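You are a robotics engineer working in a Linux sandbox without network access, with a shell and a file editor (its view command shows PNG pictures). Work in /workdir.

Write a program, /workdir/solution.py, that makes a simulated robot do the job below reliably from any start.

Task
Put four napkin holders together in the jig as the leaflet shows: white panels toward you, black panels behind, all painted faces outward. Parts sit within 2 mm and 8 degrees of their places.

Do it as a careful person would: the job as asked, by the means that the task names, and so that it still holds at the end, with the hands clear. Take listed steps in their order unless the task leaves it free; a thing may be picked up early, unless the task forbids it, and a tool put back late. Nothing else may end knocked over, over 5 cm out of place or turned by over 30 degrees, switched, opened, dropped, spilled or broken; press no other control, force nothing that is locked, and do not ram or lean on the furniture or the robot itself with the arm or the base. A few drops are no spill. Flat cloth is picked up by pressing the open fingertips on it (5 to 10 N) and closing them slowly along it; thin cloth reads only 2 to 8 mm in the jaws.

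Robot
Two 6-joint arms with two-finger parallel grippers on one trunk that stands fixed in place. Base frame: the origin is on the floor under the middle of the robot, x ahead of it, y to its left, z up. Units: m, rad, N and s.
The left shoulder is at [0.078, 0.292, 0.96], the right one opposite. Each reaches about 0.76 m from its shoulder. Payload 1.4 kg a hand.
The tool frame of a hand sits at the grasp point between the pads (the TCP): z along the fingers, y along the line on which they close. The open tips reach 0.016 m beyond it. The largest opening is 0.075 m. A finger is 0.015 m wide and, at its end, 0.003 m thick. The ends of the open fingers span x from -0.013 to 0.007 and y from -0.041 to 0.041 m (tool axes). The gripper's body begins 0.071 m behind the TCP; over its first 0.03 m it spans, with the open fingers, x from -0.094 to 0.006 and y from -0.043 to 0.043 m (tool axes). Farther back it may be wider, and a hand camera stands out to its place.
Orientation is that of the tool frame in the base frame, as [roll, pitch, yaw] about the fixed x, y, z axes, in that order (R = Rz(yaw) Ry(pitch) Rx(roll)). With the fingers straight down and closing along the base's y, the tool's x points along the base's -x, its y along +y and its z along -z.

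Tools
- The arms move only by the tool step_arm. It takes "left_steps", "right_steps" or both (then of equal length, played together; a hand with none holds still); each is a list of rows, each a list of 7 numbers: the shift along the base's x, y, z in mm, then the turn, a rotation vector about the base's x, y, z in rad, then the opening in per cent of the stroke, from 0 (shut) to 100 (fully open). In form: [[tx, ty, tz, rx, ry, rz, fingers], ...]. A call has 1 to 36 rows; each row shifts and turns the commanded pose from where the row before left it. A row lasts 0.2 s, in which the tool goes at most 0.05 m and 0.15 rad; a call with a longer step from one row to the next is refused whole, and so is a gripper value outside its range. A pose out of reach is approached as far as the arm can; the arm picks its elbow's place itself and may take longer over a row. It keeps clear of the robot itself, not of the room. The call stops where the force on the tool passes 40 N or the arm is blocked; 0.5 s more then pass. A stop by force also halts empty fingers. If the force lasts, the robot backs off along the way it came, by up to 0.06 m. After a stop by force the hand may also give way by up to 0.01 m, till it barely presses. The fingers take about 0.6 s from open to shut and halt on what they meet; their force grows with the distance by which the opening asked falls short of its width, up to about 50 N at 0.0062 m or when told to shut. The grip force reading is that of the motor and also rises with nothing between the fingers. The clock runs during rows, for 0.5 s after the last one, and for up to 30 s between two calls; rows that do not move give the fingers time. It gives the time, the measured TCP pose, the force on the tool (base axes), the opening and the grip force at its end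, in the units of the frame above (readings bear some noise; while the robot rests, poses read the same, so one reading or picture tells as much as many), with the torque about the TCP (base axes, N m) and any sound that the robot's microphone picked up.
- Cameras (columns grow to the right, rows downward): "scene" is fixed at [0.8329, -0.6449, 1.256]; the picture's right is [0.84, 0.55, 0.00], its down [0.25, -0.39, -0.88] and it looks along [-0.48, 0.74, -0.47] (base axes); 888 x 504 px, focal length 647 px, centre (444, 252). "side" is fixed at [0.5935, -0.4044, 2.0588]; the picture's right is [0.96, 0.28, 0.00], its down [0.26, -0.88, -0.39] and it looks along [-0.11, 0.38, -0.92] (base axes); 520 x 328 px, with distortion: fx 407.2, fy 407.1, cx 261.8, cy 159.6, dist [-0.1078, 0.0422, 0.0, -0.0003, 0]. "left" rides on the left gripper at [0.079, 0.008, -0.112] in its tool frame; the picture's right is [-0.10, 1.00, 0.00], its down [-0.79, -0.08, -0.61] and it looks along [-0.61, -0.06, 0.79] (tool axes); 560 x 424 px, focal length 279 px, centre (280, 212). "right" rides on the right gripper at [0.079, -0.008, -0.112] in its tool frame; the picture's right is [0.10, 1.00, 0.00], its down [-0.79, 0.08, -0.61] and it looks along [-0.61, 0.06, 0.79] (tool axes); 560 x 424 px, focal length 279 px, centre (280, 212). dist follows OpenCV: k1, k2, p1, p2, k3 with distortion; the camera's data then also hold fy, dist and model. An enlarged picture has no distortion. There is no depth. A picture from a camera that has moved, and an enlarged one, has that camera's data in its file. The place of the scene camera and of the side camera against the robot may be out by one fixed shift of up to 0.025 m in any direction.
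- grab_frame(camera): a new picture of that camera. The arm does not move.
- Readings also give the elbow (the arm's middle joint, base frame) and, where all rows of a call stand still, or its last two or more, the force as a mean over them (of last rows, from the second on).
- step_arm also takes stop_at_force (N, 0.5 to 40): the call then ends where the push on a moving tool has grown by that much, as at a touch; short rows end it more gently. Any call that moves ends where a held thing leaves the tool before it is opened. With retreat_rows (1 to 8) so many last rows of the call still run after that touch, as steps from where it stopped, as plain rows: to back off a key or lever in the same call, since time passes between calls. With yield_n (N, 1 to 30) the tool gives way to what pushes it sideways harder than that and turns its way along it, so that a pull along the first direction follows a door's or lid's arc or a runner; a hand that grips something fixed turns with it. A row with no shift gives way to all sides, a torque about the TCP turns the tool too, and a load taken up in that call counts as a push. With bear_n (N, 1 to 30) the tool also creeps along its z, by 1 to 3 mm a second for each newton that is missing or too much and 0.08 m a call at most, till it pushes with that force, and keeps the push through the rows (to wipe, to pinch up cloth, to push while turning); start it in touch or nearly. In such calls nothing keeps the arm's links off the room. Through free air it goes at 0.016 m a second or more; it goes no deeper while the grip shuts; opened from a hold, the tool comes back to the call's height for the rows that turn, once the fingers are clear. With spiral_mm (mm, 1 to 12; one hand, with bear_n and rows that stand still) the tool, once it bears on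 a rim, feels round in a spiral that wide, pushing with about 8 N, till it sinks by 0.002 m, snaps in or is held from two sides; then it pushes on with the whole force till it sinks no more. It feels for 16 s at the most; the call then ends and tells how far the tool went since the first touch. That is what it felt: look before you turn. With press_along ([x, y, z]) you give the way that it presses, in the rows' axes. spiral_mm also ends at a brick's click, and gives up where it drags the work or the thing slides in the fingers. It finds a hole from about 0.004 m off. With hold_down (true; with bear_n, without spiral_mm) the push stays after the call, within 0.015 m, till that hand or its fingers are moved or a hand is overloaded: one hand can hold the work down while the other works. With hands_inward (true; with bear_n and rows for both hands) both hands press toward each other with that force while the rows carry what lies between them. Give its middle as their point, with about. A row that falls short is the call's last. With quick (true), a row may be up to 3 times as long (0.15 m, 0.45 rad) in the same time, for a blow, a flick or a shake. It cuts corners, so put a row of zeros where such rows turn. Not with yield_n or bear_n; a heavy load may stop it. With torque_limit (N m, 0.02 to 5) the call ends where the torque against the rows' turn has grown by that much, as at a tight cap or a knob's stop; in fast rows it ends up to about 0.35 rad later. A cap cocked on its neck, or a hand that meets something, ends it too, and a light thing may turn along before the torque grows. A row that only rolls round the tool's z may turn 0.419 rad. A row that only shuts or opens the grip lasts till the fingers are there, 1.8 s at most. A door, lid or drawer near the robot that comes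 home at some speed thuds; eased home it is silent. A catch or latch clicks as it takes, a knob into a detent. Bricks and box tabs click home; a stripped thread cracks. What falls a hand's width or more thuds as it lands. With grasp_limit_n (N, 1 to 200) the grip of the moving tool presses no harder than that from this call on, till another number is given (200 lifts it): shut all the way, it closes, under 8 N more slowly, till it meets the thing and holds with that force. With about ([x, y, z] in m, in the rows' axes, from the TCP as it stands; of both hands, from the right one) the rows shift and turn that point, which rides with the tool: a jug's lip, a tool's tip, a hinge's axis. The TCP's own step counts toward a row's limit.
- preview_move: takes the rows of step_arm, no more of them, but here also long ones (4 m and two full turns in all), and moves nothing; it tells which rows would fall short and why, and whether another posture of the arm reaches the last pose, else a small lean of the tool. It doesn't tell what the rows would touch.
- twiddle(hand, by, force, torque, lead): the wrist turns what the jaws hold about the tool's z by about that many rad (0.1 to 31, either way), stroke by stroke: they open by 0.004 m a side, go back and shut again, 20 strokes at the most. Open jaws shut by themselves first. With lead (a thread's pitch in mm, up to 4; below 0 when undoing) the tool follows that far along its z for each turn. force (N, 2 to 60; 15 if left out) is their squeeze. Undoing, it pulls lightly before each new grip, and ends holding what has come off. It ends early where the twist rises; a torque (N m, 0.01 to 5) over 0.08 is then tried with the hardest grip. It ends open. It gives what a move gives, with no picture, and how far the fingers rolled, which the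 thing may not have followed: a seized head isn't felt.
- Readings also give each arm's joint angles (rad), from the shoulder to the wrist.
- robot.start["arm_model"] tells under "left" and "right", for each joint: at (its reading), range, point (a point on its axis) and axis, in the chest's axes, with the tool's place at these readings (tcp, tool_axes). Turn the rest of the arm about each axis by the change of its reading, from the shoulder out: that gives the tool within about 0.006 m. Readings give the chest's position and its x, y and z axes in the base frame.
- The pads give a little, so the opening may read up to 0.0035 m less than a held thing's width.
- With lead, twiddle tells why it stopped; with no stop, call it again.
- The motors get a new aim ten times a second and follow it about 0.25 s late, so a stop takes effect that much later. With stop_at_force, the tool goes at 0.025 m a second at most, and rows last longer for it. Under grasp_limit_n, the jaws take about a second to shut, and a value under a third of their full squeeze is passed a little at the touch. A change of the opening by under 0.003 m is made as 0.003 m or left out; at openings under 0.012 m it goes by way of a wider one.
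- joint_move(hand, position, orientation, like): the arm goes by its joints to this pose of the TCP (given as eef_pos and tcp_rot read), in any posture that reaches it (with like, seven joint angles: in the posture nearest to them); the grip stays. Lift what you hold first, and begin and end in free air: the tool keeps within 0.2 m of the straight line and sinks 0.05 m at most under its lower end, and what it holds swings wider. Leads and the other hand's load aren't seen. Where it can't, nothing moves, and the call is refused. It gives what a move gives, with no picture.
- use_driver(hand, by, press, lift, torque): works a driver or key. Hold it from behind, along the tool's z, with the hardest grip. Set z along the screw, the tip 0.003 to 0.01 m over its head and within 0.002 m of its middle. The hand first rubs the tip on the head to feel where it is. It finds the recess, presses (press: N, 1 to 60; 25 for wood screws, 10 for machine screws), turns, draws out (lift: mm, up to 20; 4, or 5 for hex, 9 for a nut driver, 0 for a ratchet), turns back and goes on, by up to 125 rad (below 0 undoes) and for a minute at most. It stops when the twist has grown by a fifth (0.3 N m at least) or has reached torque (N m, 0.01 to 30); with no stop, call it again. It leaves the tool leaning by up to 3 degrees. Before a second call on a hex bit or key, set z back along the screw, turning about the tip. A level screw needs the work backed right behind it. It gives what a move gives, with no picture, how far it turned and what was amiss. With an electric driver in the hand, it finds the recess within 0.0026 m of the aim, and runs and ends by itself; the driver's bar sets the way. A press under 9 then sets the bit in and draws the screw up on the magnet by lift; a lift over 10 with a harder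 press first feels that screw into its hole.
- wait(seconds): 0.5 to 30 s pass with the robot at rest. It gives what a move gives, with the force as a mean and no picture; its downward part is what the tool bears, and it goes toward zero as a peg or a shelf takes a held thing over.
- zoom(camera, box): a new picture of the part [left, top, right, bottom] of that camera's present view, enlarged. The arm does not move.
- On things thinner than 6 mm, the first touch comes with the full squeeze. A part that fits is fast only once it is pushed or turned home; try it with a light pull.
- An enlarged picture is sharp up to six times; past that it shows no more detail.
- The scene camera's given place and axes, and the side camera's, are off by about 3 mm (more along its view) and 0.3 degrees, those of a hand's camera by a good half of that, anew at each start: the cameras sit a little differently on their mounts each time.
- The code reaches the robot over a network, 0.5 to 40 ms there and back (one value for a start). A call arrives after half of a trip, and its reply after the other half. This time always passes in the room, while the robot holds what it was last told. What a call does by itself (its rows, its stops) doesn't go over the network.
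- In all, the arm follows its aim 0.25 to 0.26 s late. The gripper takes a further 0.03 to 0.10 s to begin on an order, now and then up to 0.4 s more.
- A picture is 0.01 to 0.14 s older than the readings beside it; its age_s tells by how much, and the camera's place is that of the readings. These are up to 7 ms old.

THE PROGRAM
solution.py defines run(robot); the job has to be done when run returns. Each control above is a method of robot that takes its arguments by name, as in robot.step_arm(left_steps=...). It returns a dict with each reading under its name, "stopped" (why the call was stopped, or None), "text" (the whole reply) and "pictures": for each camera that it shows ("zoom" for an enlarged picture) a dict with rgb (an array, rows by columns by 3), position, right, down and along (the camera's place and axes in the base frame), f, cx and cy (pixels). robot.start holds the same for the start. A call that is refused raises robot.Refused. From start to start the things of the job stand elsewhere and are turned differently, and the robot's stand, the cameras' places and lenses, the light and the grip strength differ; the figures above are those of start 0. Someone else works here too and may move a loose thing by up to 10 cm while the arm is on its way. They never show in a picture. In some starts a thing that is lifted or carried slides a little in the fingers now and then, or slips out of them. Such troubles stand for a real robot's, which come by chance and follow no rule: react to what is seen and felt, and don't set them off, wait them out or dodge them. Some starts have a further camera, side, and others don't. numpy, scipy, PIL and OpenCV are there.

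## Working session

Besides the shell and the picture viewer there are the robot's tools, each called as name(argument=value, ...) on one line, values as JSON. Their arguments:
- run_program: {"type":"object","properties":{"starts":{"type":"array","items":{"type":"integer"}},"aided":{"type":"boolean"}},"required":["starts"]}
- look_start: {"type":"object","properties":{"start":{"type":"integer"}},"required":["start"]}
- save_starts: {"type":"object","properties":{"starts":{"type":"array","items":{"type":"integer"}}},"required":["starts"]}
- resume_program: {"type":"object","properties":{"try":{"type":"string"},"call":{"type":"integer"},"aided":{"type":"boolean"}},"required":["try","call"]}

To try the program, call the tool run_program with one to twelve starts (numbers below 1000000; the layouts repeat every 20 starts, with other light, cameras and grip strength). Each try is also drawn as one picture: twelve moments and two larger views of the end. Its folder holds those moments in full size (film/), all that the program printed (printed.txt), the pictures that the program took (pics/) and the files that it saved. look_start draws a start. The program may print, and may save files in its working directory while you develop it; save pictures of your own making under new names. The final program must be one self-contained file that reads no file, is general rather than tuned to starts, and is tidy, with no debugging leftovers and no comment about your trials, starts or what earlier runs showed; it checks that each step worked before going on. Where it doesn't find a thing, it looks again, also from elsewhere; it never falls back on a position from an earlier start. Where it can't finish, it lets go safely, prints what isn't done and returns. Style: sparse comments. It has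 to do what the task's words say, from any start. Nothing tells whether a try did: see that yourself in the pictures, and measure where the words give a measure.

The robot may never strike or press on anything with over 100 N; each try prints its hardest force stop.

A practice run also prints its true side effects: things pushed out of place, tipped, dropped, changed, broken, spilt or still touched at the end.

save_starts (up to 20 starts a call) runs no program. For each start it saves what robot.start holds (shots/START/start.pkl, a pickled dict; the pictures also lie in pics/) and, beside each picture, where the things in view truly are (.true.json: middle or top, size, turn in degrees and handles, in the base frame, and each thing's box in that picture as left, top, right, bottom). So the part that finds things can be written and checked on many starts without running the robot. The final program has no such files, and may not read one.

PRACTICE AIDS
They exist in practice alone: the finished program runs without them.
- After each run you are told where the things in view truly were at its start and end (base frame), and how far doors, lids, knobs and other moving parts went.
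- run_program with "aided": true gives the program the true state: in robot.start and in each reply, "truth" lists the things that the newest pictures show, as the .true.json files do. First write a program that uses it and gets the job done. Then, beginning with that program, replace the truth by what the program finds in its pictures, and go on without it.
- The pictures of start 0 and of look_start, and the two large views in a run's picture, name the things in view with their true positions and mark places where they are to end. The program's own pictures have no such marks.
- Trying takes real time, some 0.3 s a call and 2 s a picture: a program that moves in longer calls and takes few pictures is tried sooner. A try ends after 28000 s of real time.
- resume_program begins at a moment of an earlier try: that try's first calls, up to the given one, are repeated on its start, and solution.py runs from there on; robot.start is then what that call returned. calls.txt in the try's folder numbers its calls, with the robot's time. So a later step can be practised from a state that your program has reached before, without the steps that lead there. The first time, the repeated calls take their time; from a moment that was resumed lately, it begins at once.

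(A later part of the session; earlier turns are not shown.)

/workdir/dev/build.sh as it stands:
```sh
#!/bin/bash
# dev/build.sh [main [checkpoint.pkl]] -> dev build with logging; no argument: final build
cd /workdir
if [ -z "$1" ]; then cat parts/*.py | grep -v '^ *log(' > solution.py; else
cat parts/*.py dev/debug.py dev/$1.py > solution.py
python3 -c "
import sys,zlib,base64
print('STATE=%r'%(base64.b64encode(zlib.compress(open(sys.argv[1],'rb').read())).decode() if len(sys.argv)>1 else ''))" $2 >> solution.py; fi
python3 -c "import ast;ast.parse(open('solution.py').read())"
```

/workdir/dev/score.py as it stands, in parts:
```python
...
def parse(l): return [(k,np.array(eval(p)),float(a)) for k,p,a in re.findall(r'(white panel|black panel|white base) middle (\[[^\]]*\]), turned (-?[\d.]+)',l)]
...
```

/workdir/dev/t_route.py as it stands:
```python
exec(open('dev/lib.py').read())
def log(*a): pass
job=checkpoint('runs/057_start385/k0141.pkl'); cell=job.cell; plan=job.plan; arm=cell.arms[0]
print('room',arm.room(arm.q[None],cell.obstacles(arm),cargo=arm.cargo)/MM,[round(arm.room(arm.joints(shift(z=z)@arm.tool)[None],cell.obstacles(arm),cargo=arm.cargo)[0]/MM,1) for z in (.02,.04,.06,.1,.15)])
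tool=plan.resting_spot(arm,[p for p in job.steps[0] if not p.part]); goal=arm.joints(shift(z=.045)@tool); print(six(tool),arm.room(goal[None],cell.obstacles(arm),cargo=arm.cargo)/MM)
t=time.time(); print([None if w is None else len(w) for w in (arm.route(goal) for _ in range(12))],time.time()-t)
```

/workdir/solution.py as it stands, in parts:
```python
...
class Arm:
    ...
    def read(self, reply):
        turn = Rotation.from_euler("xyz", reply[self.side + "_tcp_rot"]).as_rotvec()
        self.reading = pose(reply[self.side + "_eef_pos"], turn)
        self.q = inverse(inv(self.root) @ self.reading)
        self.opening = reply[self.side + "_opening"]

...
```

```bash
cd /workdir && sed -i "s/for scatter in (.*):/for scatter in (0.12, 0.3, 0.6, 0.06, 0.2, 0.12, 0.3):/" parts/d_arm.py && python3 dev/t_route.py | tail -1 && time dev/mockall.sh 0 19 160
```

```text
[3, 2, 3, None, 3, 3, 3, 3, 2, 3, 2, 2] 11.514301776885986
0 ok 18s sim 940 pL iL|pL iL|pL iL|pR lR pL iL|pL hL hR iL|pL hL hR iL|pL iL|pL iL|pL hL hR iL|pR hR iL|pL iL|pL iL|
1 ok 34s sim 822 pR iR|pR iR|pR iR|d pL lL pR iR|pR iR|pR hR hL iR|pR iR|pR iR|pR iR|pR iR|pR iR|pR iR|
2 ok 34s sim 1017 pL iL|pR iR|pL lL pL iL|d d d pR lR pL iL|pL hL hR iL|pL hL hR iL|pL iL|pL iL|pL hL hR iL|pR hR iL|pL iL|pL iL|
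3 ok 19s sim 944 pR iR|pL iL|pR iR|pL iL|pL hL hR iL|pL hL hR iL|pL iL|pL iL|pL hL hR iL|pR hR iL|pL iL|pL iL|
4 ok 20s sim 923 pL iL|pL iL|pR iR|pL iL|pL hL hR iL|pL hL hR iL|pL iL|pL iL|pL hL hR iL|pR hR iL|pL iL|pL iL|
5 ok 51s sim 958 pL iL|pL iL|pR iR|d pL iL|pL hL hR iL|pL hL hR iL|pL iL|pL iL|pL hL hR iL|pR hR iL|pL iL|pL iL|
6 ok 19s sim 964 pR iR|pL iL|pL iL|pR lR pL iL|pL hL hR iL|pL hL hR iL|pL iL|pL iL|pL hL hR iL|pR hR iL|pL iL|pL iL|
7 ok 65s sim 844 pR iR|pL lL pR iR|pR lR pR iR|d d pL lL pR iR|pR iR|pR iR|pR iR|pR iR|pR iR|pR iR|pR iR|pR iR|
8 ok 20s sim 951 pL iL|pL iL|pL iL|pR lR pL iL|pL hL hR iL|pL hL hR iL|pL iL|pL iL|pL hL hR iL|pR hR iL|pL iL|pL iL|
9 ok 29s sim 982 pL iL|d pR iR|pL iL|pR lR pL iL|pL hL hR iL|pL hL hR iL|pL iL|pL iL|pL hL hR iL|pR hR iL|pL iL|pL iL|
10 ok 18s sim 929 pL iL|pL iL|pR iR|pR lR pL iL|pL hL hR iL|pL hL hR iL|pL iL|pL iL|pL hL hR iL|pR hR iL|pL iL|pL iL|
11 ok 32s sim 1023 pR iR|pL iL|d d pR lR pR iR|d pL iL|pL hL hR iL|pL hL hR iL|pL iL|pL iL|pL hL hR iL|pR hR iL|pL iL|pL iL|
12 ok 31s sim 979 pL iL|pL iL|pR iR|d d pR lR pL iL|pL hL hR iL|pL hL hR iL|pL iL|pL iL|pL hL hR iL|pR hR iL|pL iL|pL iL|
13 ok 15s sim 952 pL iL|pL iL|pL iL|pR lR pL iL|pL hL hR iL|pL hL hR iL|pL iL|pL iL|pL hL hR iL|pL hL hR iL|pL iL|pL iL|
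14 ok 21s sim 942 pL iL|pL iL|pL iL|d pR lR pL iL|pL hL hR iL|pL hL hR iL|pL iL|pL iL|pL hL hR iL|pR hR iL|pL iL|pL iL|
15 ok 24s sim 952 pL iL|pL iL|pR iR|d pR lR pL iL|pL hL hR iL|pL hL hR iL|pL iL|pL iL|pL hL hR iL|pR hR iL|pL iL|pL iL|
16 ok 17s sim 916 pL iL|pL lL pL iL|pL iL|pL iL|pL hL hR iL|pL hL hR iL|pL iL|pL iL|pL hL hR iL|pR hR iL|pL iL|pL iL|
17 ok 23s sim 1060 pL iL|pR lR pL iL|pR lR pL iL|pL lL pL iL|pL hL hR iL|pL hL hR iL|pL iL|pL iL|pL hL hR iL|pL hL hR iL|pL iL|pL iL|
18 ok 12s sim 700 pR iR|pR iR|pR iR|pL lL pR iR|pR iR|pR iR|pR iR|pR iR|pR iR|pR iR|pR iR|pR iR|
19 ok 28s sim 1058 pL iL|pR iR|pL iL|d d d pR lR pL iL|pL hL hR iL|pL hL hR iL|pL iL|pL iL|pL hL hR iL|pR hR iL|pL iL|pL iL|
real	5m9.620s
user	8m35.062s
sys	0m9.866s
```

```bash
cd /workdir && dev/build.sh && cp solution.py tmp/final_3.py && rm -rf tmp/parts_061 && cp -r parts tmp/parts_061 && md5sum solution.py && wc -l solution.py && awk 'length>120{print FILENAME": "FNR}' solution.py; grep -nE "log\(|print\(|open\(|pickle|truth|STATE" solution.py; python3 - <<'E'
import ast,collections
src=open('/workdir/solution.py').read(); t=ast.parse(src)
names=collections.Counter()
for n in ast.walk(t):
    if isinstance(n,ast.Name) and isinstance(n.ctx,ast.Load): names[n.id]+=1
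    if isinstance(n,ast.Attribute) and isinstance(n.ctx,ast.Load): names[n.attr]+=1
for n in ast.walk(t):
    if isinstance(n,(ast.FunctionDef,ast.ClassDef)) and not names[n.name] and not n.name.startswith('__'): print('unused def',n.name)
    if isinstance(n,ast.Name) and isinstance(n.ctx,ast.Store) and not names[n.id] and n.id!='_': print('unused',n.id,n.lineno)
    if isinstance(n,ast.Attribute) and isinstance(n.ctx,ast.Store) and not names[n.attr]: print('unused attr',n.attr,n.lineno)
    if isinstance(n,(ast.Import,ast.ImportFrom)):
        for a in n.names:
            if not names[a.asname or a.name]: print('unused import',a.name)
E
sed -n 1,30p solution.py
```

```text
ffbd24c27ab2afa96499a1416721f0a9  solution.py
2317 solution.py
949:    r, g, b = np.moveaxis(np.log(np.asarray(rgb) + 10.0), -1, 0)
971:    shade, strength = np.log(image + 15), []
2313:        print(f"Stopped: {reason}.")
2317:    print(f"Not done: {', '.join(undone)}." if undone else "The four napkin holders are put together.")
"""Assemble four napkin holders in their jig.

Everything is planned in the station frame: origin on the table under the jig's middle,
x along the panels, y away from the robot, z up.
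"""
import contextlib
import functools
import itertools
import math

import cv2
import numpy as np
from scipy.ndimage import gaussian_filter1d, maximum_filter, maximum_filter1d, minimum_filter, uniform_filter
from scipy.sparse.csgraph import dijkstra
from scipy.spatial import ConvexHull
from scipy.spatial.transform import Rotation

MM = 0.001
DEG = math.pi / 180
inv = np.linalg.inv
norm = np.linalg.norm
random = np.random.default_rng(0)


class Setback(Exception):
    """A step did not work out."""


# ---------------------------------------------------------------- poses
```

run_program(starts=[410,411,412,413,414,415,416,417,418,419])

```text
start 410: the program ran to its end; ended at 1256 s after 727 calls; force stops 0; side effects: none; picture: runs/061_start410/film.png
truly, at the start (base frame, m): white panel middle [0.257, 0.158, 0.783], turned -45.0 degrees; white panel middle [0.291, 0.192, 0.783], turned -45.0 degrees; white panel middle [0.325, 0.226, 0.783], turned -45.0 degrees; white panel middle [0.358, 0.26, 0.783], turned -45.0 degrees; white base middle [0.491, 0.171, 0.756], turned 164.0 degrees; white base middle [0.389, 0.126, 0.759], turned 146.0 degrees; black panel middle [0.582, -0.168, 0.783], turned -45.0 degrees; black panel middle [0.616, -0.134, 0.783], turned -45.0 degrees; black panel middle [0.649, -0.1, 0.783], turned -45.0 degrees; black panel middle [0.683, -0.066, 0.783], turned -45.0 degrees; white base middle [0.517, -0.22, 0.743], turned 57.0 degrees; white base middle [0.644, -0.276, 0.75], turned 159.0 degrees; leaflet middle [0.651, 0.318, 0.873], turned -39.0 degrees
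truly, at the end (base frame, m): white panel middle [0.444, 0.109, 0.789], turned -45.0 degrees; white panel middle [0.535, 0.019, 0.789], turned -45.0 degrees; white panel middle [0.379, 0.045, 0.789], turned -45.0 degrees; white panel middle [0.469, -0.047, 0.789], turned -45.0 degrees; white base middle [0.458, 0.123, 0.755], turned 135.0 degrees; white base middle [0.393, 0.059, 0.755], turned 135.0 degrees; black panel middle [0.497, -0.018, 0.789], turned 135.0 degrees; black panel middle [0.407, 0.073, 0.789], turned 135.0 degrees; black panel middle [0.563, 0.047, 0.789], turned 135.0 degrees; black panel middle [0.472, 0.138, 0.789], turned 136.0 degrees; white base middle [0.483, -0.033, 0.755], turned -45.0 degrees; white base middle [0.549, 0.033, 0.755], turned 135.0 degrees; leaflet middle [0.651, 0.318, 0.873], turned -39.0 degrees
The four napkin holders are put together.

start 411: the program ran to its end; ended at 1778 s after 911 calls; force stops 0; side effects: none; picture: runs/061_start411/film.png
truly, at the start (base frame, m): white panel middle [0.257, 0.158, 0.783], turned -45.0 degrees; white panel middle [0.291, 0.192, 0.783], turned -45.0 degrees; white panel middle [0.325, 0.226, 0.783], turned -45.0 degrees; white panel middle [0.358, 0.26, 0.783], turned -45.0 degrees; white base middle [0.506, 0.185, 0.743], turned 138.0 degrees; white base middle [0.317, 0.363, 0.752], turned -131.0 degrees; black panel middle [0.582, -0.168, 0.783], turned -45.0 degrees; black panel middle [0.616, -0.134, 0.783], turned -45.0 degrees; black panel middle [0.649, -0.1, 0.783], turned -45.0 degrees; black panel middle [0.683, -0.066, 0.783], turned -45.0 degrees; white base middle [0.78, -0.207, 0.754], turned -142.0 degrees; white base middle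 [0.497, -0.1, 0.759], turned -140.0 degrees; leaflet middle [0.64, 0.307, 0.873], turned -49.0 degrees
truly, at the end (base frame, m): white panel middle [0.444, 0.11, 0.789], turned -45.0 degrees; white panel middle [0.534, 0.019, 0.789], turned -45.0 degrees; white panel middle [0.378, 0.045, 0.789], turned -45.0 degrees; white panel middle [0.468, -0.047, 0.789], turned -45.0 degrees; white base middle [0.483, -0.032, 0.755], turned 135.0 degrees; white base middle [0.458, 0.124, 0.755], turned 135.0 degrees; black panel middle [0.498, -0.018, 0.789], turned 135.0 degrees; black panel middle [0.407, 0.073, 0.789], turned 135.0 degrees; black panel middle [0.563, 0.048, 0.789], turned 135.0 degrees; black panel middle [0.473, 0.138, 0.789], turned 135.0 degrees; white base middle [0.548, 0.033, 0.755], turned 135.0 degrees; white base middle [0.392, 0.059, 0.755], turned -45.0 degrees; leaflet middle [0.64, 0.307, 0.873], turned -49.0 degrees
The four napkin holders are put together.

start 412: the program ran to its end; ended at 1558 s after 919 calls; force stops 0; side effects: none; picture: runs/061_start412/film.png
truly, at the start (base frame, m): white panel middle [0.257, 0.158, 0.783], turned -45.0 degrees; white panel middle [0.291, 0.192, 0.783], turned -45.0 degrees; white panel middle [0.325, 0.226, 0.783], turned -45.0 degrees; white panel middle [0.358, 0.26, 0.783], turned -45.0 degrees; white base middle [0.281, 0.016, 0.743], turned -67.0 degrees; white base middle [0.238, 0.344, 0.758], turned -47.0 degrees; black panel middle [0.582, -0.168, 0.783], turned -45.0 degrees; black panel middle [0.616, -0.134, 0.783], turned -45.0 degrees; black panel middle [0.649, -0.1, 0.783], turned -45.0 degrees; black panel middle [0.683, -0.066, 0.783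], turned -45.0 degrees; white base middle [0.756, -0.299, 0.752], turned -47.0 degrees; white base middle [0.455, -0.18, 0.743], turned 121.0 degrees
truly, at the end (base frame, m): white panel middle [0.444, 0.109, 0.789], turned -45.0 degrees; white panel middle [0.535, 0.019, 0.789], turned -45.0 degrees; white panel middle [0.378, 0.044, 0.789], turned -45.0 degrees; white panel middle [0.469, -0.047, 0.789], turned -45.0 degrees; white base middle [0.392, 0.058, 0.755], turned -45.0 degrees; white base middle [0.458, 0.123, 0.755], turned -45.0 degrees; black panel middle [0.498, -0.018, 0.789], turned 135.0 degrees; black panel middle [0.407, 0.073, 0.789], turned 135.0 degrees; black panel middle [0.564, 0.048, 0.789], turned 135.0 degrees; black panel middle [0.473, 0.138, 0.789], turned 135.0 degrees; white base middle [0.549, 0.033, 0.755], turned -45.0 degrees; white base middle [0.483, -0.032, 0.755], turned -45.0 degrees
The four napkin holders are put together.

start 413: the program ran to its end; ended at 1414 s after 809 calls; force stops 0; side effects: none; picture: runs/061_start413/film.png
truly, at the start (base frame, m): white panel middle [0.221, 0.264, 0.783], turned -45.0 degrees; white panel middle [0.255, 0.298, 0.783], turned -45.0 degrees; white panel middle [0.289, 0.332, 0.783], turned -45.0 degrees; white panel middle [0.323, 0.366, 0.783], turned -45.0 degrees; white base middle [0.43, 0.305, 0.756], turned 40.0 degrees; white base middle [0.262, 0.498, 0.744], turned 41.0 degrees; black panel middle [0.546, -0.062, 0.783], turned -45.0 degrees; black panel middle [0.58, -0.028, 0.783], turned -45.0 degrees; black panel middle [0.614, 0.006, 0.783], turned -45.0 degrees; black panel middle [0.648, 0.04, 0.783], turned -45.0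 degrees; white base middle [0.61, -0.199, 0.745], turned 18.0 degrees; white base middle [0.47, 0.056, 0.759], turned 125.0 degrees; leaflet middle [0.606, 0.424, 0.873], turned -35.0 degrees
truly, at the end (base frame, m): white panel middle [0.408, 0.216, 0.789], turned -45.0 degrees; white panel middle [0.498, 0.126, 0.789], turned -45.0 degrees; white panel middle [0.342, 0.15, 0.789], turned -45.0 degrees; white panel middle [0.434, 0.061, 0.789], turned -45.0 degrees; white base middle [0.422, 0.231, 0.755], turned -45.0 degrees; white base middle [0.357, 0.164, 0.755], turned -45.0 degrees; black panel middle [0.462, 0.089, 0.789], turned 135.0 degrees; black panel middle [0.371, 0.179, 0.789], turned 135.0 degrees; black panel middle [0.527, 0.154, 0.789], turned 135.0 degrees; black panel middle [0.436, 0.245, 0.789], turned 135.0 degrees; white base middle [0.512, 0.14, 0.755], turned -45.0 degrees; white base middle [0.448, 0.075, 0.755], turned 135.0 degrees; leaflet middle [0.606, 0.424, 0.873], turned -35.0 degrees
The four napkin holders are put together.

start 414: the program ran to its end; ended at 1256 s after 719 calls; force stops 0; side effects: none; picture: runs/061_start414/film.png
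truly, at the start (base frame, m): white panel middle [0.221, 0.264, 0.783], turned -45.0 degrees; white panel middle [0.255, 0.298, 0.783], turned -45.0 degrees; white panel middle [0.289, 0.332, 0.783], turned -45.0 degrees; white panel middle [0.323, 0.366, 0.783], turned -45.0 degrees; white base middle [0.353, 0.161, 0.759], turned -22.0 degrees; white base middle [0.271, 0.511, 0.743], turned -131.0 degrees; black panel middle [0.546, -0.062, 0.783], turned -45.0 degrees; black panel middle [0.58, -0.028, 0.783], turned -45.0 degrees; black panel middle [0.614, 0.006, 0.783], turned -45.0 degrees; black panel middle [0.648, 0.04, 0.783], turned -45.0 degrees; white base middle [0.753, -0.19, 0.743], turned 41.0 degrees; white base middle [0.491, 0.072, 0.759], turned -131.0 degrees; leaflet middle [0.697, 0.302, 0.873], turned -60.0 degrees
truly, at the end (base frame, m): white panel middle [0.408, 0.217, 0.789], turned -45.0 degrees; white panel middle [0.498, 0.125, 0.789], turned -45.0 degrees; white panel middle [0.343, 0.15, 0.789], turned -45.0 degrees; white panel middle [0.433, 0.059, 0.789], turned -45.0 degrees; white base middle [0.357, 0.164, 0.755], turned -45.0 degrees; white base middle [0.448, 0.074, 0.755], turned 135.0 degrees; black panel middle [0.462, 0.088, 0.789], turned 135.0 degrees; black panel middle [0.372, 0.179, 0.789], turned 135.0 degrees; black panel middle [0.527, 0.154, 0.789], turned 135.0 degrees; black panel middle [0.437, 0.244, 0.789], turned 135.0 degrees; white base middle [0.512, 0.139, 0.755], turned -45.0 degrees; white base middle [0.422, 0.23, 0.755], turned 135.0 degrees
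The four napkin holders are put together.

start 415: the program ran to its end; ended at 1344 s after 740 calls; force stops 0; side effects: none; picture: runs/061_start415/film.png
truly, at the start (base frame, m): white panel middle [0.257, 0.158, 0.783], turned -45.0 degrees; white panel middle [0.291, 0.192, 0.783], turned -45.0 degrees; white panel middle [0.325, 0.226, 0.783], turned -45.0 degrees; white panel middle [0.358, 0.26, 0.783], turned -45.0 degrees; white base middle [0.333, 0.041, 0.757], turned 53.0 degrees; white base middle [0.471, 0.117, 0.759], turned -95.0 degrees; black panel middle [0.582, -0.168, 0.783], turned -45.0 degrees; black panel middle [0.616, -0.134, 0.783], turned -45.0 degrees; black panel middle [0.649, -0.1, 0.783], turned -45.0 degrees; black panel middle [0.683, -0.066, 0.783], turned -45.0 degrees; white base middle [0.708, -0.321, 0.755], turned -68.0 degrees; white base middle [0.545, -0.247, 0.743], turned -162.0 degrees; leaflet middle [0.714, 0.203, 0.873], turned -62.0 degrees
truly, at the end (base frame, m): white panel middle [0.443, 0.109, 0.789], turned -45.0 degrees; white panel middle [0.534, 0.018, 0.789], turned -45.0 degrees; white panel middle [0.378, 0.045, 0.789], turned -45.0 degrees; white panel middle [0.469, -0.047, 0.789], turned -45.0 degrees; white base middle [0.392, 0.059, 0.755], turned 135.0 degrees; white base middle [0.457, 0.123, 0.755], turned -45.0 degrees; black panel middle [0.498, -0.018, 0.789], turned 135.0 degrees; black panel middle [0.407, 0.074, 0.789], turned 135.0 degrees; black panel middle [0.563, 0.047, 0.789], turned 135.0 degrees; black panel middle [0.472, 0.137, 0.789], turned 135.0 degrees; white base middle [0.548, 0.033, 0.755], turned -45.0 degrees; white base middle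 [0.483, -0.033, 0.755], turned 135.0 degrees
The four napkin holders are put together.

start 416: the program ran to its end; ended at 1268 s after 730 calls; force stops 0; side effects: none; picture: runs/061_start416/film.png
truly, at the start (base frame, m): white panel middle [0.257, 0.228, 0.783], turned -45.0 degrees; white panel middle [0.291, 0.262, 0.783], turned -45.0 degrees; white panel middle [0.325, 0.296, 0.783], turned -45.0 degrees; white panel middle [0.358, 0.33, 0.783], turned -45.0 degrees; white base middle [0.363, 0.199, 0.759], turned -135.0 degrees; white base middle [0.344, 0.421, 0.743], turned -57.0 degrees; black panel middle [0.582, -0.097, 0.783], turned -45.0 degrees; black panel middle [0.616, -0.063, 0.783], turned -45.0 degrees; black panel middle [0.649, -0.029, 0.783], turned -45.0 degrees; black panel middle [0.683, 0.005, 0.783], turned -45.0 degrees; white base middle [0.411, -0.052, 0.743], turned -117.0 degrees; white base middle [0.477, 0.059, 0.759], turned -166.0 degrees; leaflet middle [0.683, 0.326, 0.873], turned -44.0 degrees
truly, at the end (base frame, m): white panel middle [0.443, 0.18, 0.789], turned -45.0 degrees; white panel middle [0.533, 0.09, 0.789], turned -45.0 degrees; white panel middle [0.379, 0.115, 0.789], turned -45.0 degrees; white panel middle [0.469, 0.024, 0.789], turned -45.0 degrees; white base middle [0.392, 0.129, 0.755], turned -45.0 degrees; white base middle [0.548, 0.104, 0.755], turned -45.0 degrees; black panel middle [0.498, 0.053, 0.789], turned 135.0 degrees; black panel middle [0.407, 0.143, 0.789], turned 135.0 degrees; black panel middle [0.562, 0.119, 0.789], turned 134.0 degrees; black panel middle [0.472, 0.208, 0.789], turned 135.0 degrees; white base middle [0.457, 0.194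, 0.755], turned -45.0 degrees; white base middle [0.483, 0.038, 0.755], turned 135.0 degrees
The four napkin holders are put together.

start 417: the program ran to its end; ended at 1261 s after 691 calls; force stops 0; side effects: none; picture: runs/061_start417/film.png
truly, at the start (base frame, m): white panel middle [0.221, 0.264, 0.783], turned -45.0 degrees; white panel middle [0.255, 0.298, 0.783], turned -45.0 degrees; white panel middle [0.289, 0.332, 0.783], turned -45.0 degrees; white panel middle [0.323, 0.366, 0.783], turned -45.0 degrees; white base middle [0.239, 0.13, 0.743], turned 40.0 degrees; white base middle [0.322, 0.462, 0.743], turned 145.0 degrees; black panel middle [0.546, -0.062, 0.783], turned -45.0 degrees; black panel middle [0.58, -0.028, 0.783], turned -45.0 degrees; black panel middle [0.614, 0.006, 0.783], turned -45.0 degrees; black panel middle [0.648, 0.04, 0.783], turned -45.0 degrees; white base middle [0.525, -0.134, 0.743], turned 107.0 degrees; white base middle [0.723, -0.132, 0.756], turned 61.0 degrees; leaflet middle [0.702, 0.256, 0.873], turned -39.0 degrees
truly, at the end (base frame, m): white panel middle [0.408, 0.216, 0.789], turned -45.0 degrees; white panel middle [0.497, 0.125, 0.789], turned -45.0 degrees; white panel middle [0.343, 0.151, 0.789], turned -45.0 degrees; white panel middle [0.434, 0.06, 0.789], turned -45.0 degrees; white base middle [0.448, 0.074, 0.755], turned -45.0 degrees; white base middle [0.357, 0.165, 0.755], turned 135.0 degrees; black panel middle [0.463, 0.088, 0.789], turned 135.0 degrees; black panel middle [0.372, 0.18, 0.789], turned 135.0 degrees; black panel middle [0.526, 0.154, 0.789], turned 135.0 degrees; black panel middle [0.436, 0.245, 0.789], turned 135.0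 degrees; white base middle [0.512, 0.139, 0.755], turned 135.0 degrees; white base middle [0.422, 0.23, 0.755], turned 135.0 degrees
The four napkin holders are put together.

start 418: the program ran to its end; ended at 1155 s after 720 calls; force stops 0; side effects: none; picture: runs/061_start418/film.png
truly, at the start (base frame, m): white panel middle [0.393, -0.07, 0.783], turned -90.0 degrees; white panel middle [0.441, -0.07, 0.783], turned -90.0 degrees; white panel middle [0.489, -0.07, 0.783], turned -90.0 degrees; white panel middle [0.537, -0.07, 0.783], turned -90.0 degrees; white base middle [0.419, 0.075, 0.758], turned -88.0 degrees; white base middle [0.623, -0.012, 0.743], turned -46.0 degrees; black panel middle [0.392, -0.53, 0.783], turned -90.0 degrees; black panel middle [0.44, -0.53, 0.783], turned -90.0 degrees; black panel middle [0.488, -0.53, 0.783], turned -90.0 degrees; black panel middle [0.536, -0.53, 0.783], turned -90.0 degrees; white base middle [0.394, -0.76, 0.751], turned -106.0 degrees; white base middle [0.499, -0.385, 0.759], turned 121.0 degrees
truly, at the end (base frame, m): white panel middle [0.491, -0.236, 0.789], turned -90.0 degrees; white panel middle [0.492, -0.365, 0.789], turned -90.0 degrees; white panel middle [0.399, -0.235, 0.789], turned -90.0 degrees; white panel middle [0.399, -0.363, 0.789], turned -90.0 degrees; white base middle [0.511, -0.365, 0.755], turned 90.0 degrees; white base middle [0.419, -0.236, 0.755], turned -90.0 degrees; black panel middle [0.439, -0.363, 0.789], turned 90.0 degrees; black panel middle [0.439, -0.235, 0.789], turned 90.0 degrees; black panel middle [0.532, -0.365, 0.789], turned 90.0 degrees; black panel middle [0.532, -0.236, 0.789], turned 90.0 degrees; white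 base middle [0.511, -0.236, 0.755], turned 90.0 degrees; white base middle [0.419, -0.364, 0.755], turned 90.0 degrees
The four napkin holders are put together.

start 419: the program ran to its end; ended at 1396 s after 746 calls; force stops 0; side effects: none; picture: runs/061_start419/film.png
truly, at the start (base frame, m): white panel middle [0.257, 0.158, 0.783], turned -45.0 degrees; white panel middle [0.291, 0.192, 0.783], turned -45.0 degrees; white panel middle [0.325, 0.226, 0.783], turned -45.0 degrees; white panel middle [0.358, 0.26, 0.783], turned -45.0 degrees; white base middle [0.436, 0.117, 0.759], turned -99.0 degrees; white base middle [0.238, 0.344, 0.758], turned -47.0 degrees; black panel middle [0.582, -0.168, 0.783], turned -45.0 degrees; black panel middle [0.616, -0.134, 0.783], turned -45.0 degrees; black panel middle [0.649, -0.1, 0.783], turned -45.0 degrees; black panel middle [0.683, -0.066, 0.783], turned -45.0 degrees; white base middle [0.495, -0.075, 0.759], turned 173.0 degrees; white base middle [0.803, -0.261, 0.751], turned 69.0 degrees; leaflet middle [0.582, 0.251, 0.873], turned -37.0 degrees
truly, at the end (base frame, m): white panel middle [0.444, 0.109, 0.789], turned -45.0 degrees; white panel middle [0.534, 0.019, 0.789], turned -45.0 degrees; white panel middle [0.378, 0.045, 0.789], turned -45.0 degrees; white panel middle [0.469, -0.047, 0.789], turned -45.0 degrees; white base middle [0.393, 0.059, 0.755], turned -45.0 degrees; white base middle [0.458, 0.123, 0.755], turned -45.0 degrees; black panel middle [0.498, -0.018, 0.789], turned 135.0 degrees; black panel middle [0.408, 0.073, 0.789], turned 135.0 degrees; black panel middle [0.563, 0.047, 0.789], turned 135.0 degrees; black panel middle [0.472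, 0.138, 0.789], turned 135.0 degrees; white base middle [0.483, -0.032, 0.755], turned 135.0 degrees; white base middle [0.548, 0.033, 0.755], turned -45.0 degrees; leaflet middle [0.582, 0.251, 0.873], turned -37.0 degrees
The four napkin holders are put together.
```

```bash
cd /workdir && cat dev/score.py; cat runs/061_start410/printed.txt | head
```

```text
"""python3 dev/score.py < pasted truth lines"""
import re,sys,numpy as np,math
txt=sys.stdin.read()
def parse(l): return [(k,np.array(eval(p)),float(a)) for k,p,a in re.findall(r'(white panel|black panel|white base) middle (\[[^\]]*\]), turned (-?[\d.]+)',l)]
for blk in txt.strip().split('\n'):
    name,c,rest=blk.split('|'); cx,cy,yaw=eval(c); yaw=math.radians(yaw)
    R=np.array([[math.cos(yaw),math.sin(yaw)],[-math.sin(yaw),math.cos(yaw)]])
    out=[]
    for k,p in zip('wwwwBBbbbbBB',np.array(eval(rest)).reshape(-1,2)):
        u,v=R@(p-[cx,cy]); vs=dict(w=[26,-66],b=[66,-26],B=[46,-46])[k]
        du=u-np.sign(u)*64; dv=min((v-x for x in vs),key=abs); out.append('%s(%.1f,%.1f)'%(k,du,dv))
    print(name,' '.join(out))
The four napkin holders are put together.
```

View /workdir/runs/061_start411/film.png

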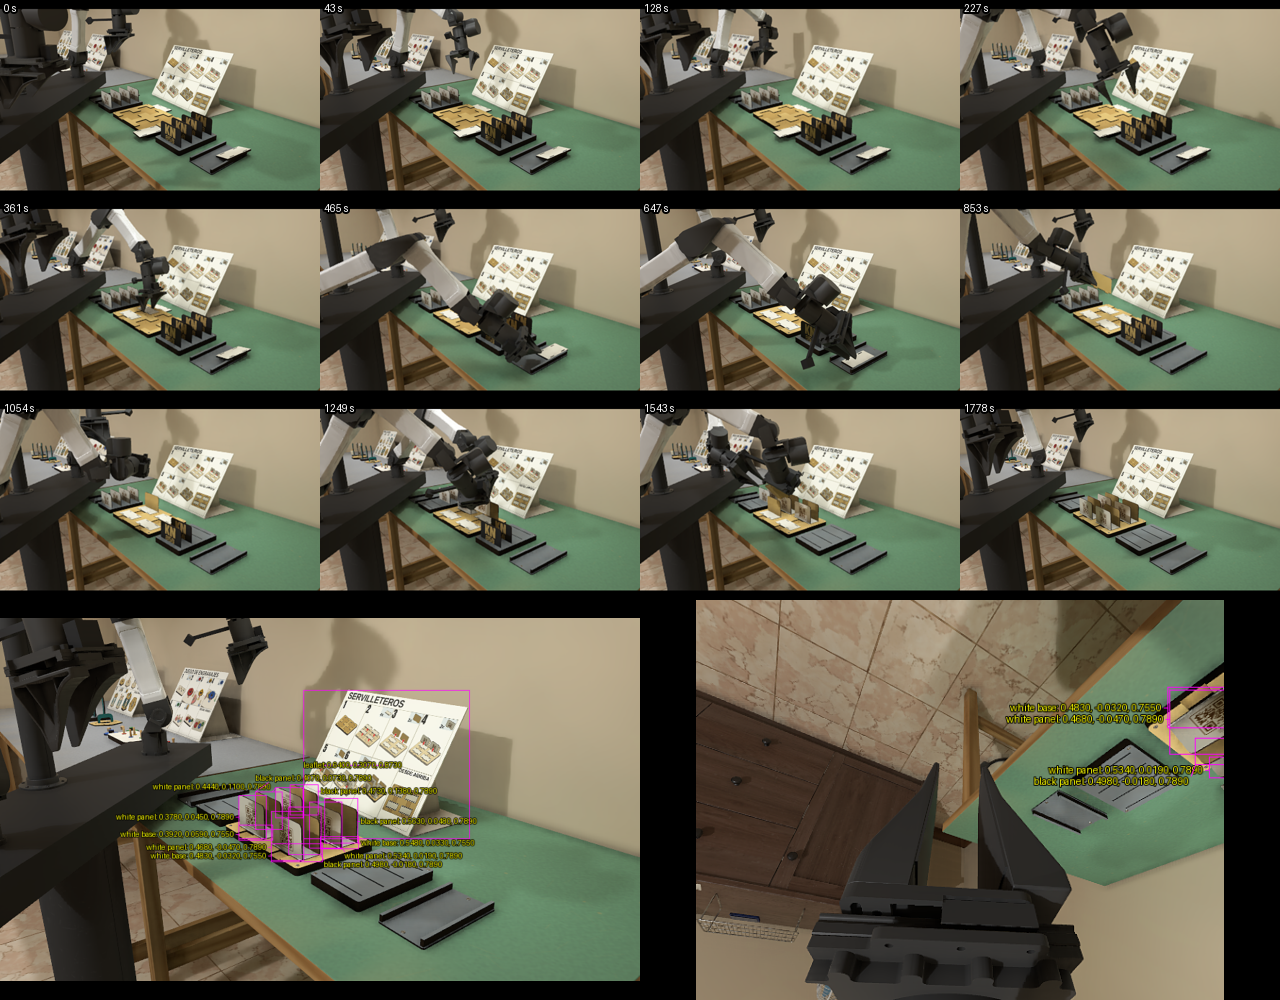

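```bash
cd /workdir && cat > tmp/s061.txt <<'E'
410|470.3,45.7,-45|[444,109,535,19,379,45,469,-47,458,123,393,59,497,-18,407,73,563,47,472,138,483,-33,549,33]
411|470.3,45.7,-45|[444,110,534,19,378,45,468,-47,483,-32,458,124,498,-18,407,73,563,48,473,138,548,33,392,59]
412|470.3,45.7,-45|[444,109,535,19,378,44,469,-47,392,58,458,123,498,-18,407,73,564,48,473,138,549,33,483,-32]
413|434.7,152,-45|[408,216,498,126,342,150,434,61,422,231,357,164,462,89,371,179,527,154,436,245,512,140,448,75]
414|434.7,152,-45|[408,217,498,125,343,150,433,59,357,164,448,74,462,88,372,179,527,154,437,244,512,139,422,230]
415|470.3,45.7,-45|[443,109,534,18,378,45,469,-47,392,59,457,123,498,-18,407,74,563,47,472,137,548,33,483,-33]
416|470.2,116.5,-45|[443,180,533,90,379,115,469,24,392,129,548,104,498,53,407,143,562,119,472,208,457,194,483,38]
417|434.7,152,-45|[408,216,497,125,343,151,434,60,448,74,357,165,463,88,372,180,526,154,436,245,512,139,422,230]
418|464.8,-300,-90|[491,-236,492,-365,399,-235,399,-363,511,-365,419,-236,439,-363,439,-235,532,-365,532,-236,511,-236,419,-364]
419|470.3,45.7,-45|[444,109,534,19,378,45,469,-47,393,59,458,123,498,-18,408,73,563,47,472,138,483,-32,548,33]
E
python3 dev/score.py < tmp/s061.txt; python3 dev/score.py < tmp/s061.txt | python3 -c "
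import sys,re,math
for l in sys.stdin: print(l.split()[0], 'max %.1f'%max(math.hypot(float(a),float(b)) for a,b in re.findall(r'\((-?[\d.]+),(-?[\d.]+)\)',l)), end='; ')"
```

```text
410 w(0.6,0.2) w(0.6,0.9) w(-0.1,0.9) w(0.6,-0.5) B(0.6,-0.0) B(-0.1,0.7) b(-0.1,-0.2) b(-0.1,0.5) b(0.6,0.5) b(-0.1,0.5) B(0.6,-0.7) B(0.6,0.7)
411 w(-0.1,0.9) w(-0.1,0.2) w(-0.8,0.2) w(-0.1,-1.2) B(-0.1,0.0) B(-0.1,0.7) b(0.6,0.5) b(-0.1,0.5) b(-0.1,1.2) b(0.6,1.2) B(-0.1,-0.0) B(-0.8,0.0)
412 w(0.6,0.2) w(0.6,0.9) w(-0.1,-0.5) w(0.6,-0.5) B(-0.1,-0.7) B(0.6,-0.0) b(0.6,0.5) b(-0.1,0.5) b(0.6,1.9) b(0.6,1.2) B(0.6,0.7) B(-0.1,0.0)
413 w(-0.1,0.4) w(-0.9,0.4) w(-0.1,-1.0) w(-0.1,1.2) B(-0.8,0.9) B(0.6,-0.5) b(-0.1,0.8) b(-0.1,0.0) b(-0.1,0.7) b(-0.8,0.7) B(-0.9,0.2) B(-0.1,1.0)
414 w(-0.8,1.1) w(-0.1,-0.3) w(0.6,-0.3) w(0.6,-1.0) B(0.6,-0.5) B(0.6,0.3) b(0.6,0.0) b(0.6,0.8) b(-0.1,0.7) b(0.6,0.7) B(-0.1,-0.5) B(-0.1,0.2)
415 w(-0.1,-0.5) w(0.6,-0.5) w(-0.8,0.2) w(0.6,-0.5) B(-0.8,0.0) B(-0.1,-0.7) b(0.6,0.5) b(-0.8,1.3) b(0.6,0.5) b(0.6,-0.2) B(-0.1,-0.0) B(0.6,-0.7)
416 w(-0.1,-0.3) w(-0.9,-0.3) w(0.6,0.5) w(0.6,-0.3) B(-0.1,-0.5) B(-0.1,0.2) b(0.6,0.8) b(0.6,0.0) b(-0.9,0.7) b(0.6,-0.0) B(-0.1,-0.5) B(0.6,-0.5)
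417 w(-0.1,0.4) w(-0.9,-1.0) w(-0.1,0.5) w(0.6,0.5) B(0.6,0.3) B(-0.1,0.3) b(1.3,0.8) b(-0.1,1.5) b(-0.9,-0.0) b(-0.8,0.7) B(-0.1,-0.5) B(-0.1,0.2)
418 w(0.0,0.2) w(1.0,1.2) w(-1.0,0.2) w(-1.0,0.2) B(1.0,0.2) B(0.0,0.2) b(-1.0,0.2) b(-1.0,0.2) b(1.0,1.2) b(0.0,1.2) B(0.0,0.2) B(0.0,0.2)
419 w(0.6,0.2) w(-0.1,0.2) w(-0.8,0.2) w(0.6,-0.5) B(-0.1,0.7) B(0.6,-0.0) b(0.6,0.5) b(0.6,1.3) b(0.6,0.5) b(-0.1,0.5) B(-0.1,0.0) B(-0.1,-0.0)
410 max 1.1; 411 max 1.3; 412 max 2.0; 413 max 1.2; 414 max 1.4; 415 max 1.5; 416 max 1.1; 417 max 1.5; 418 max 1.6; 419 max 1.4; 
```

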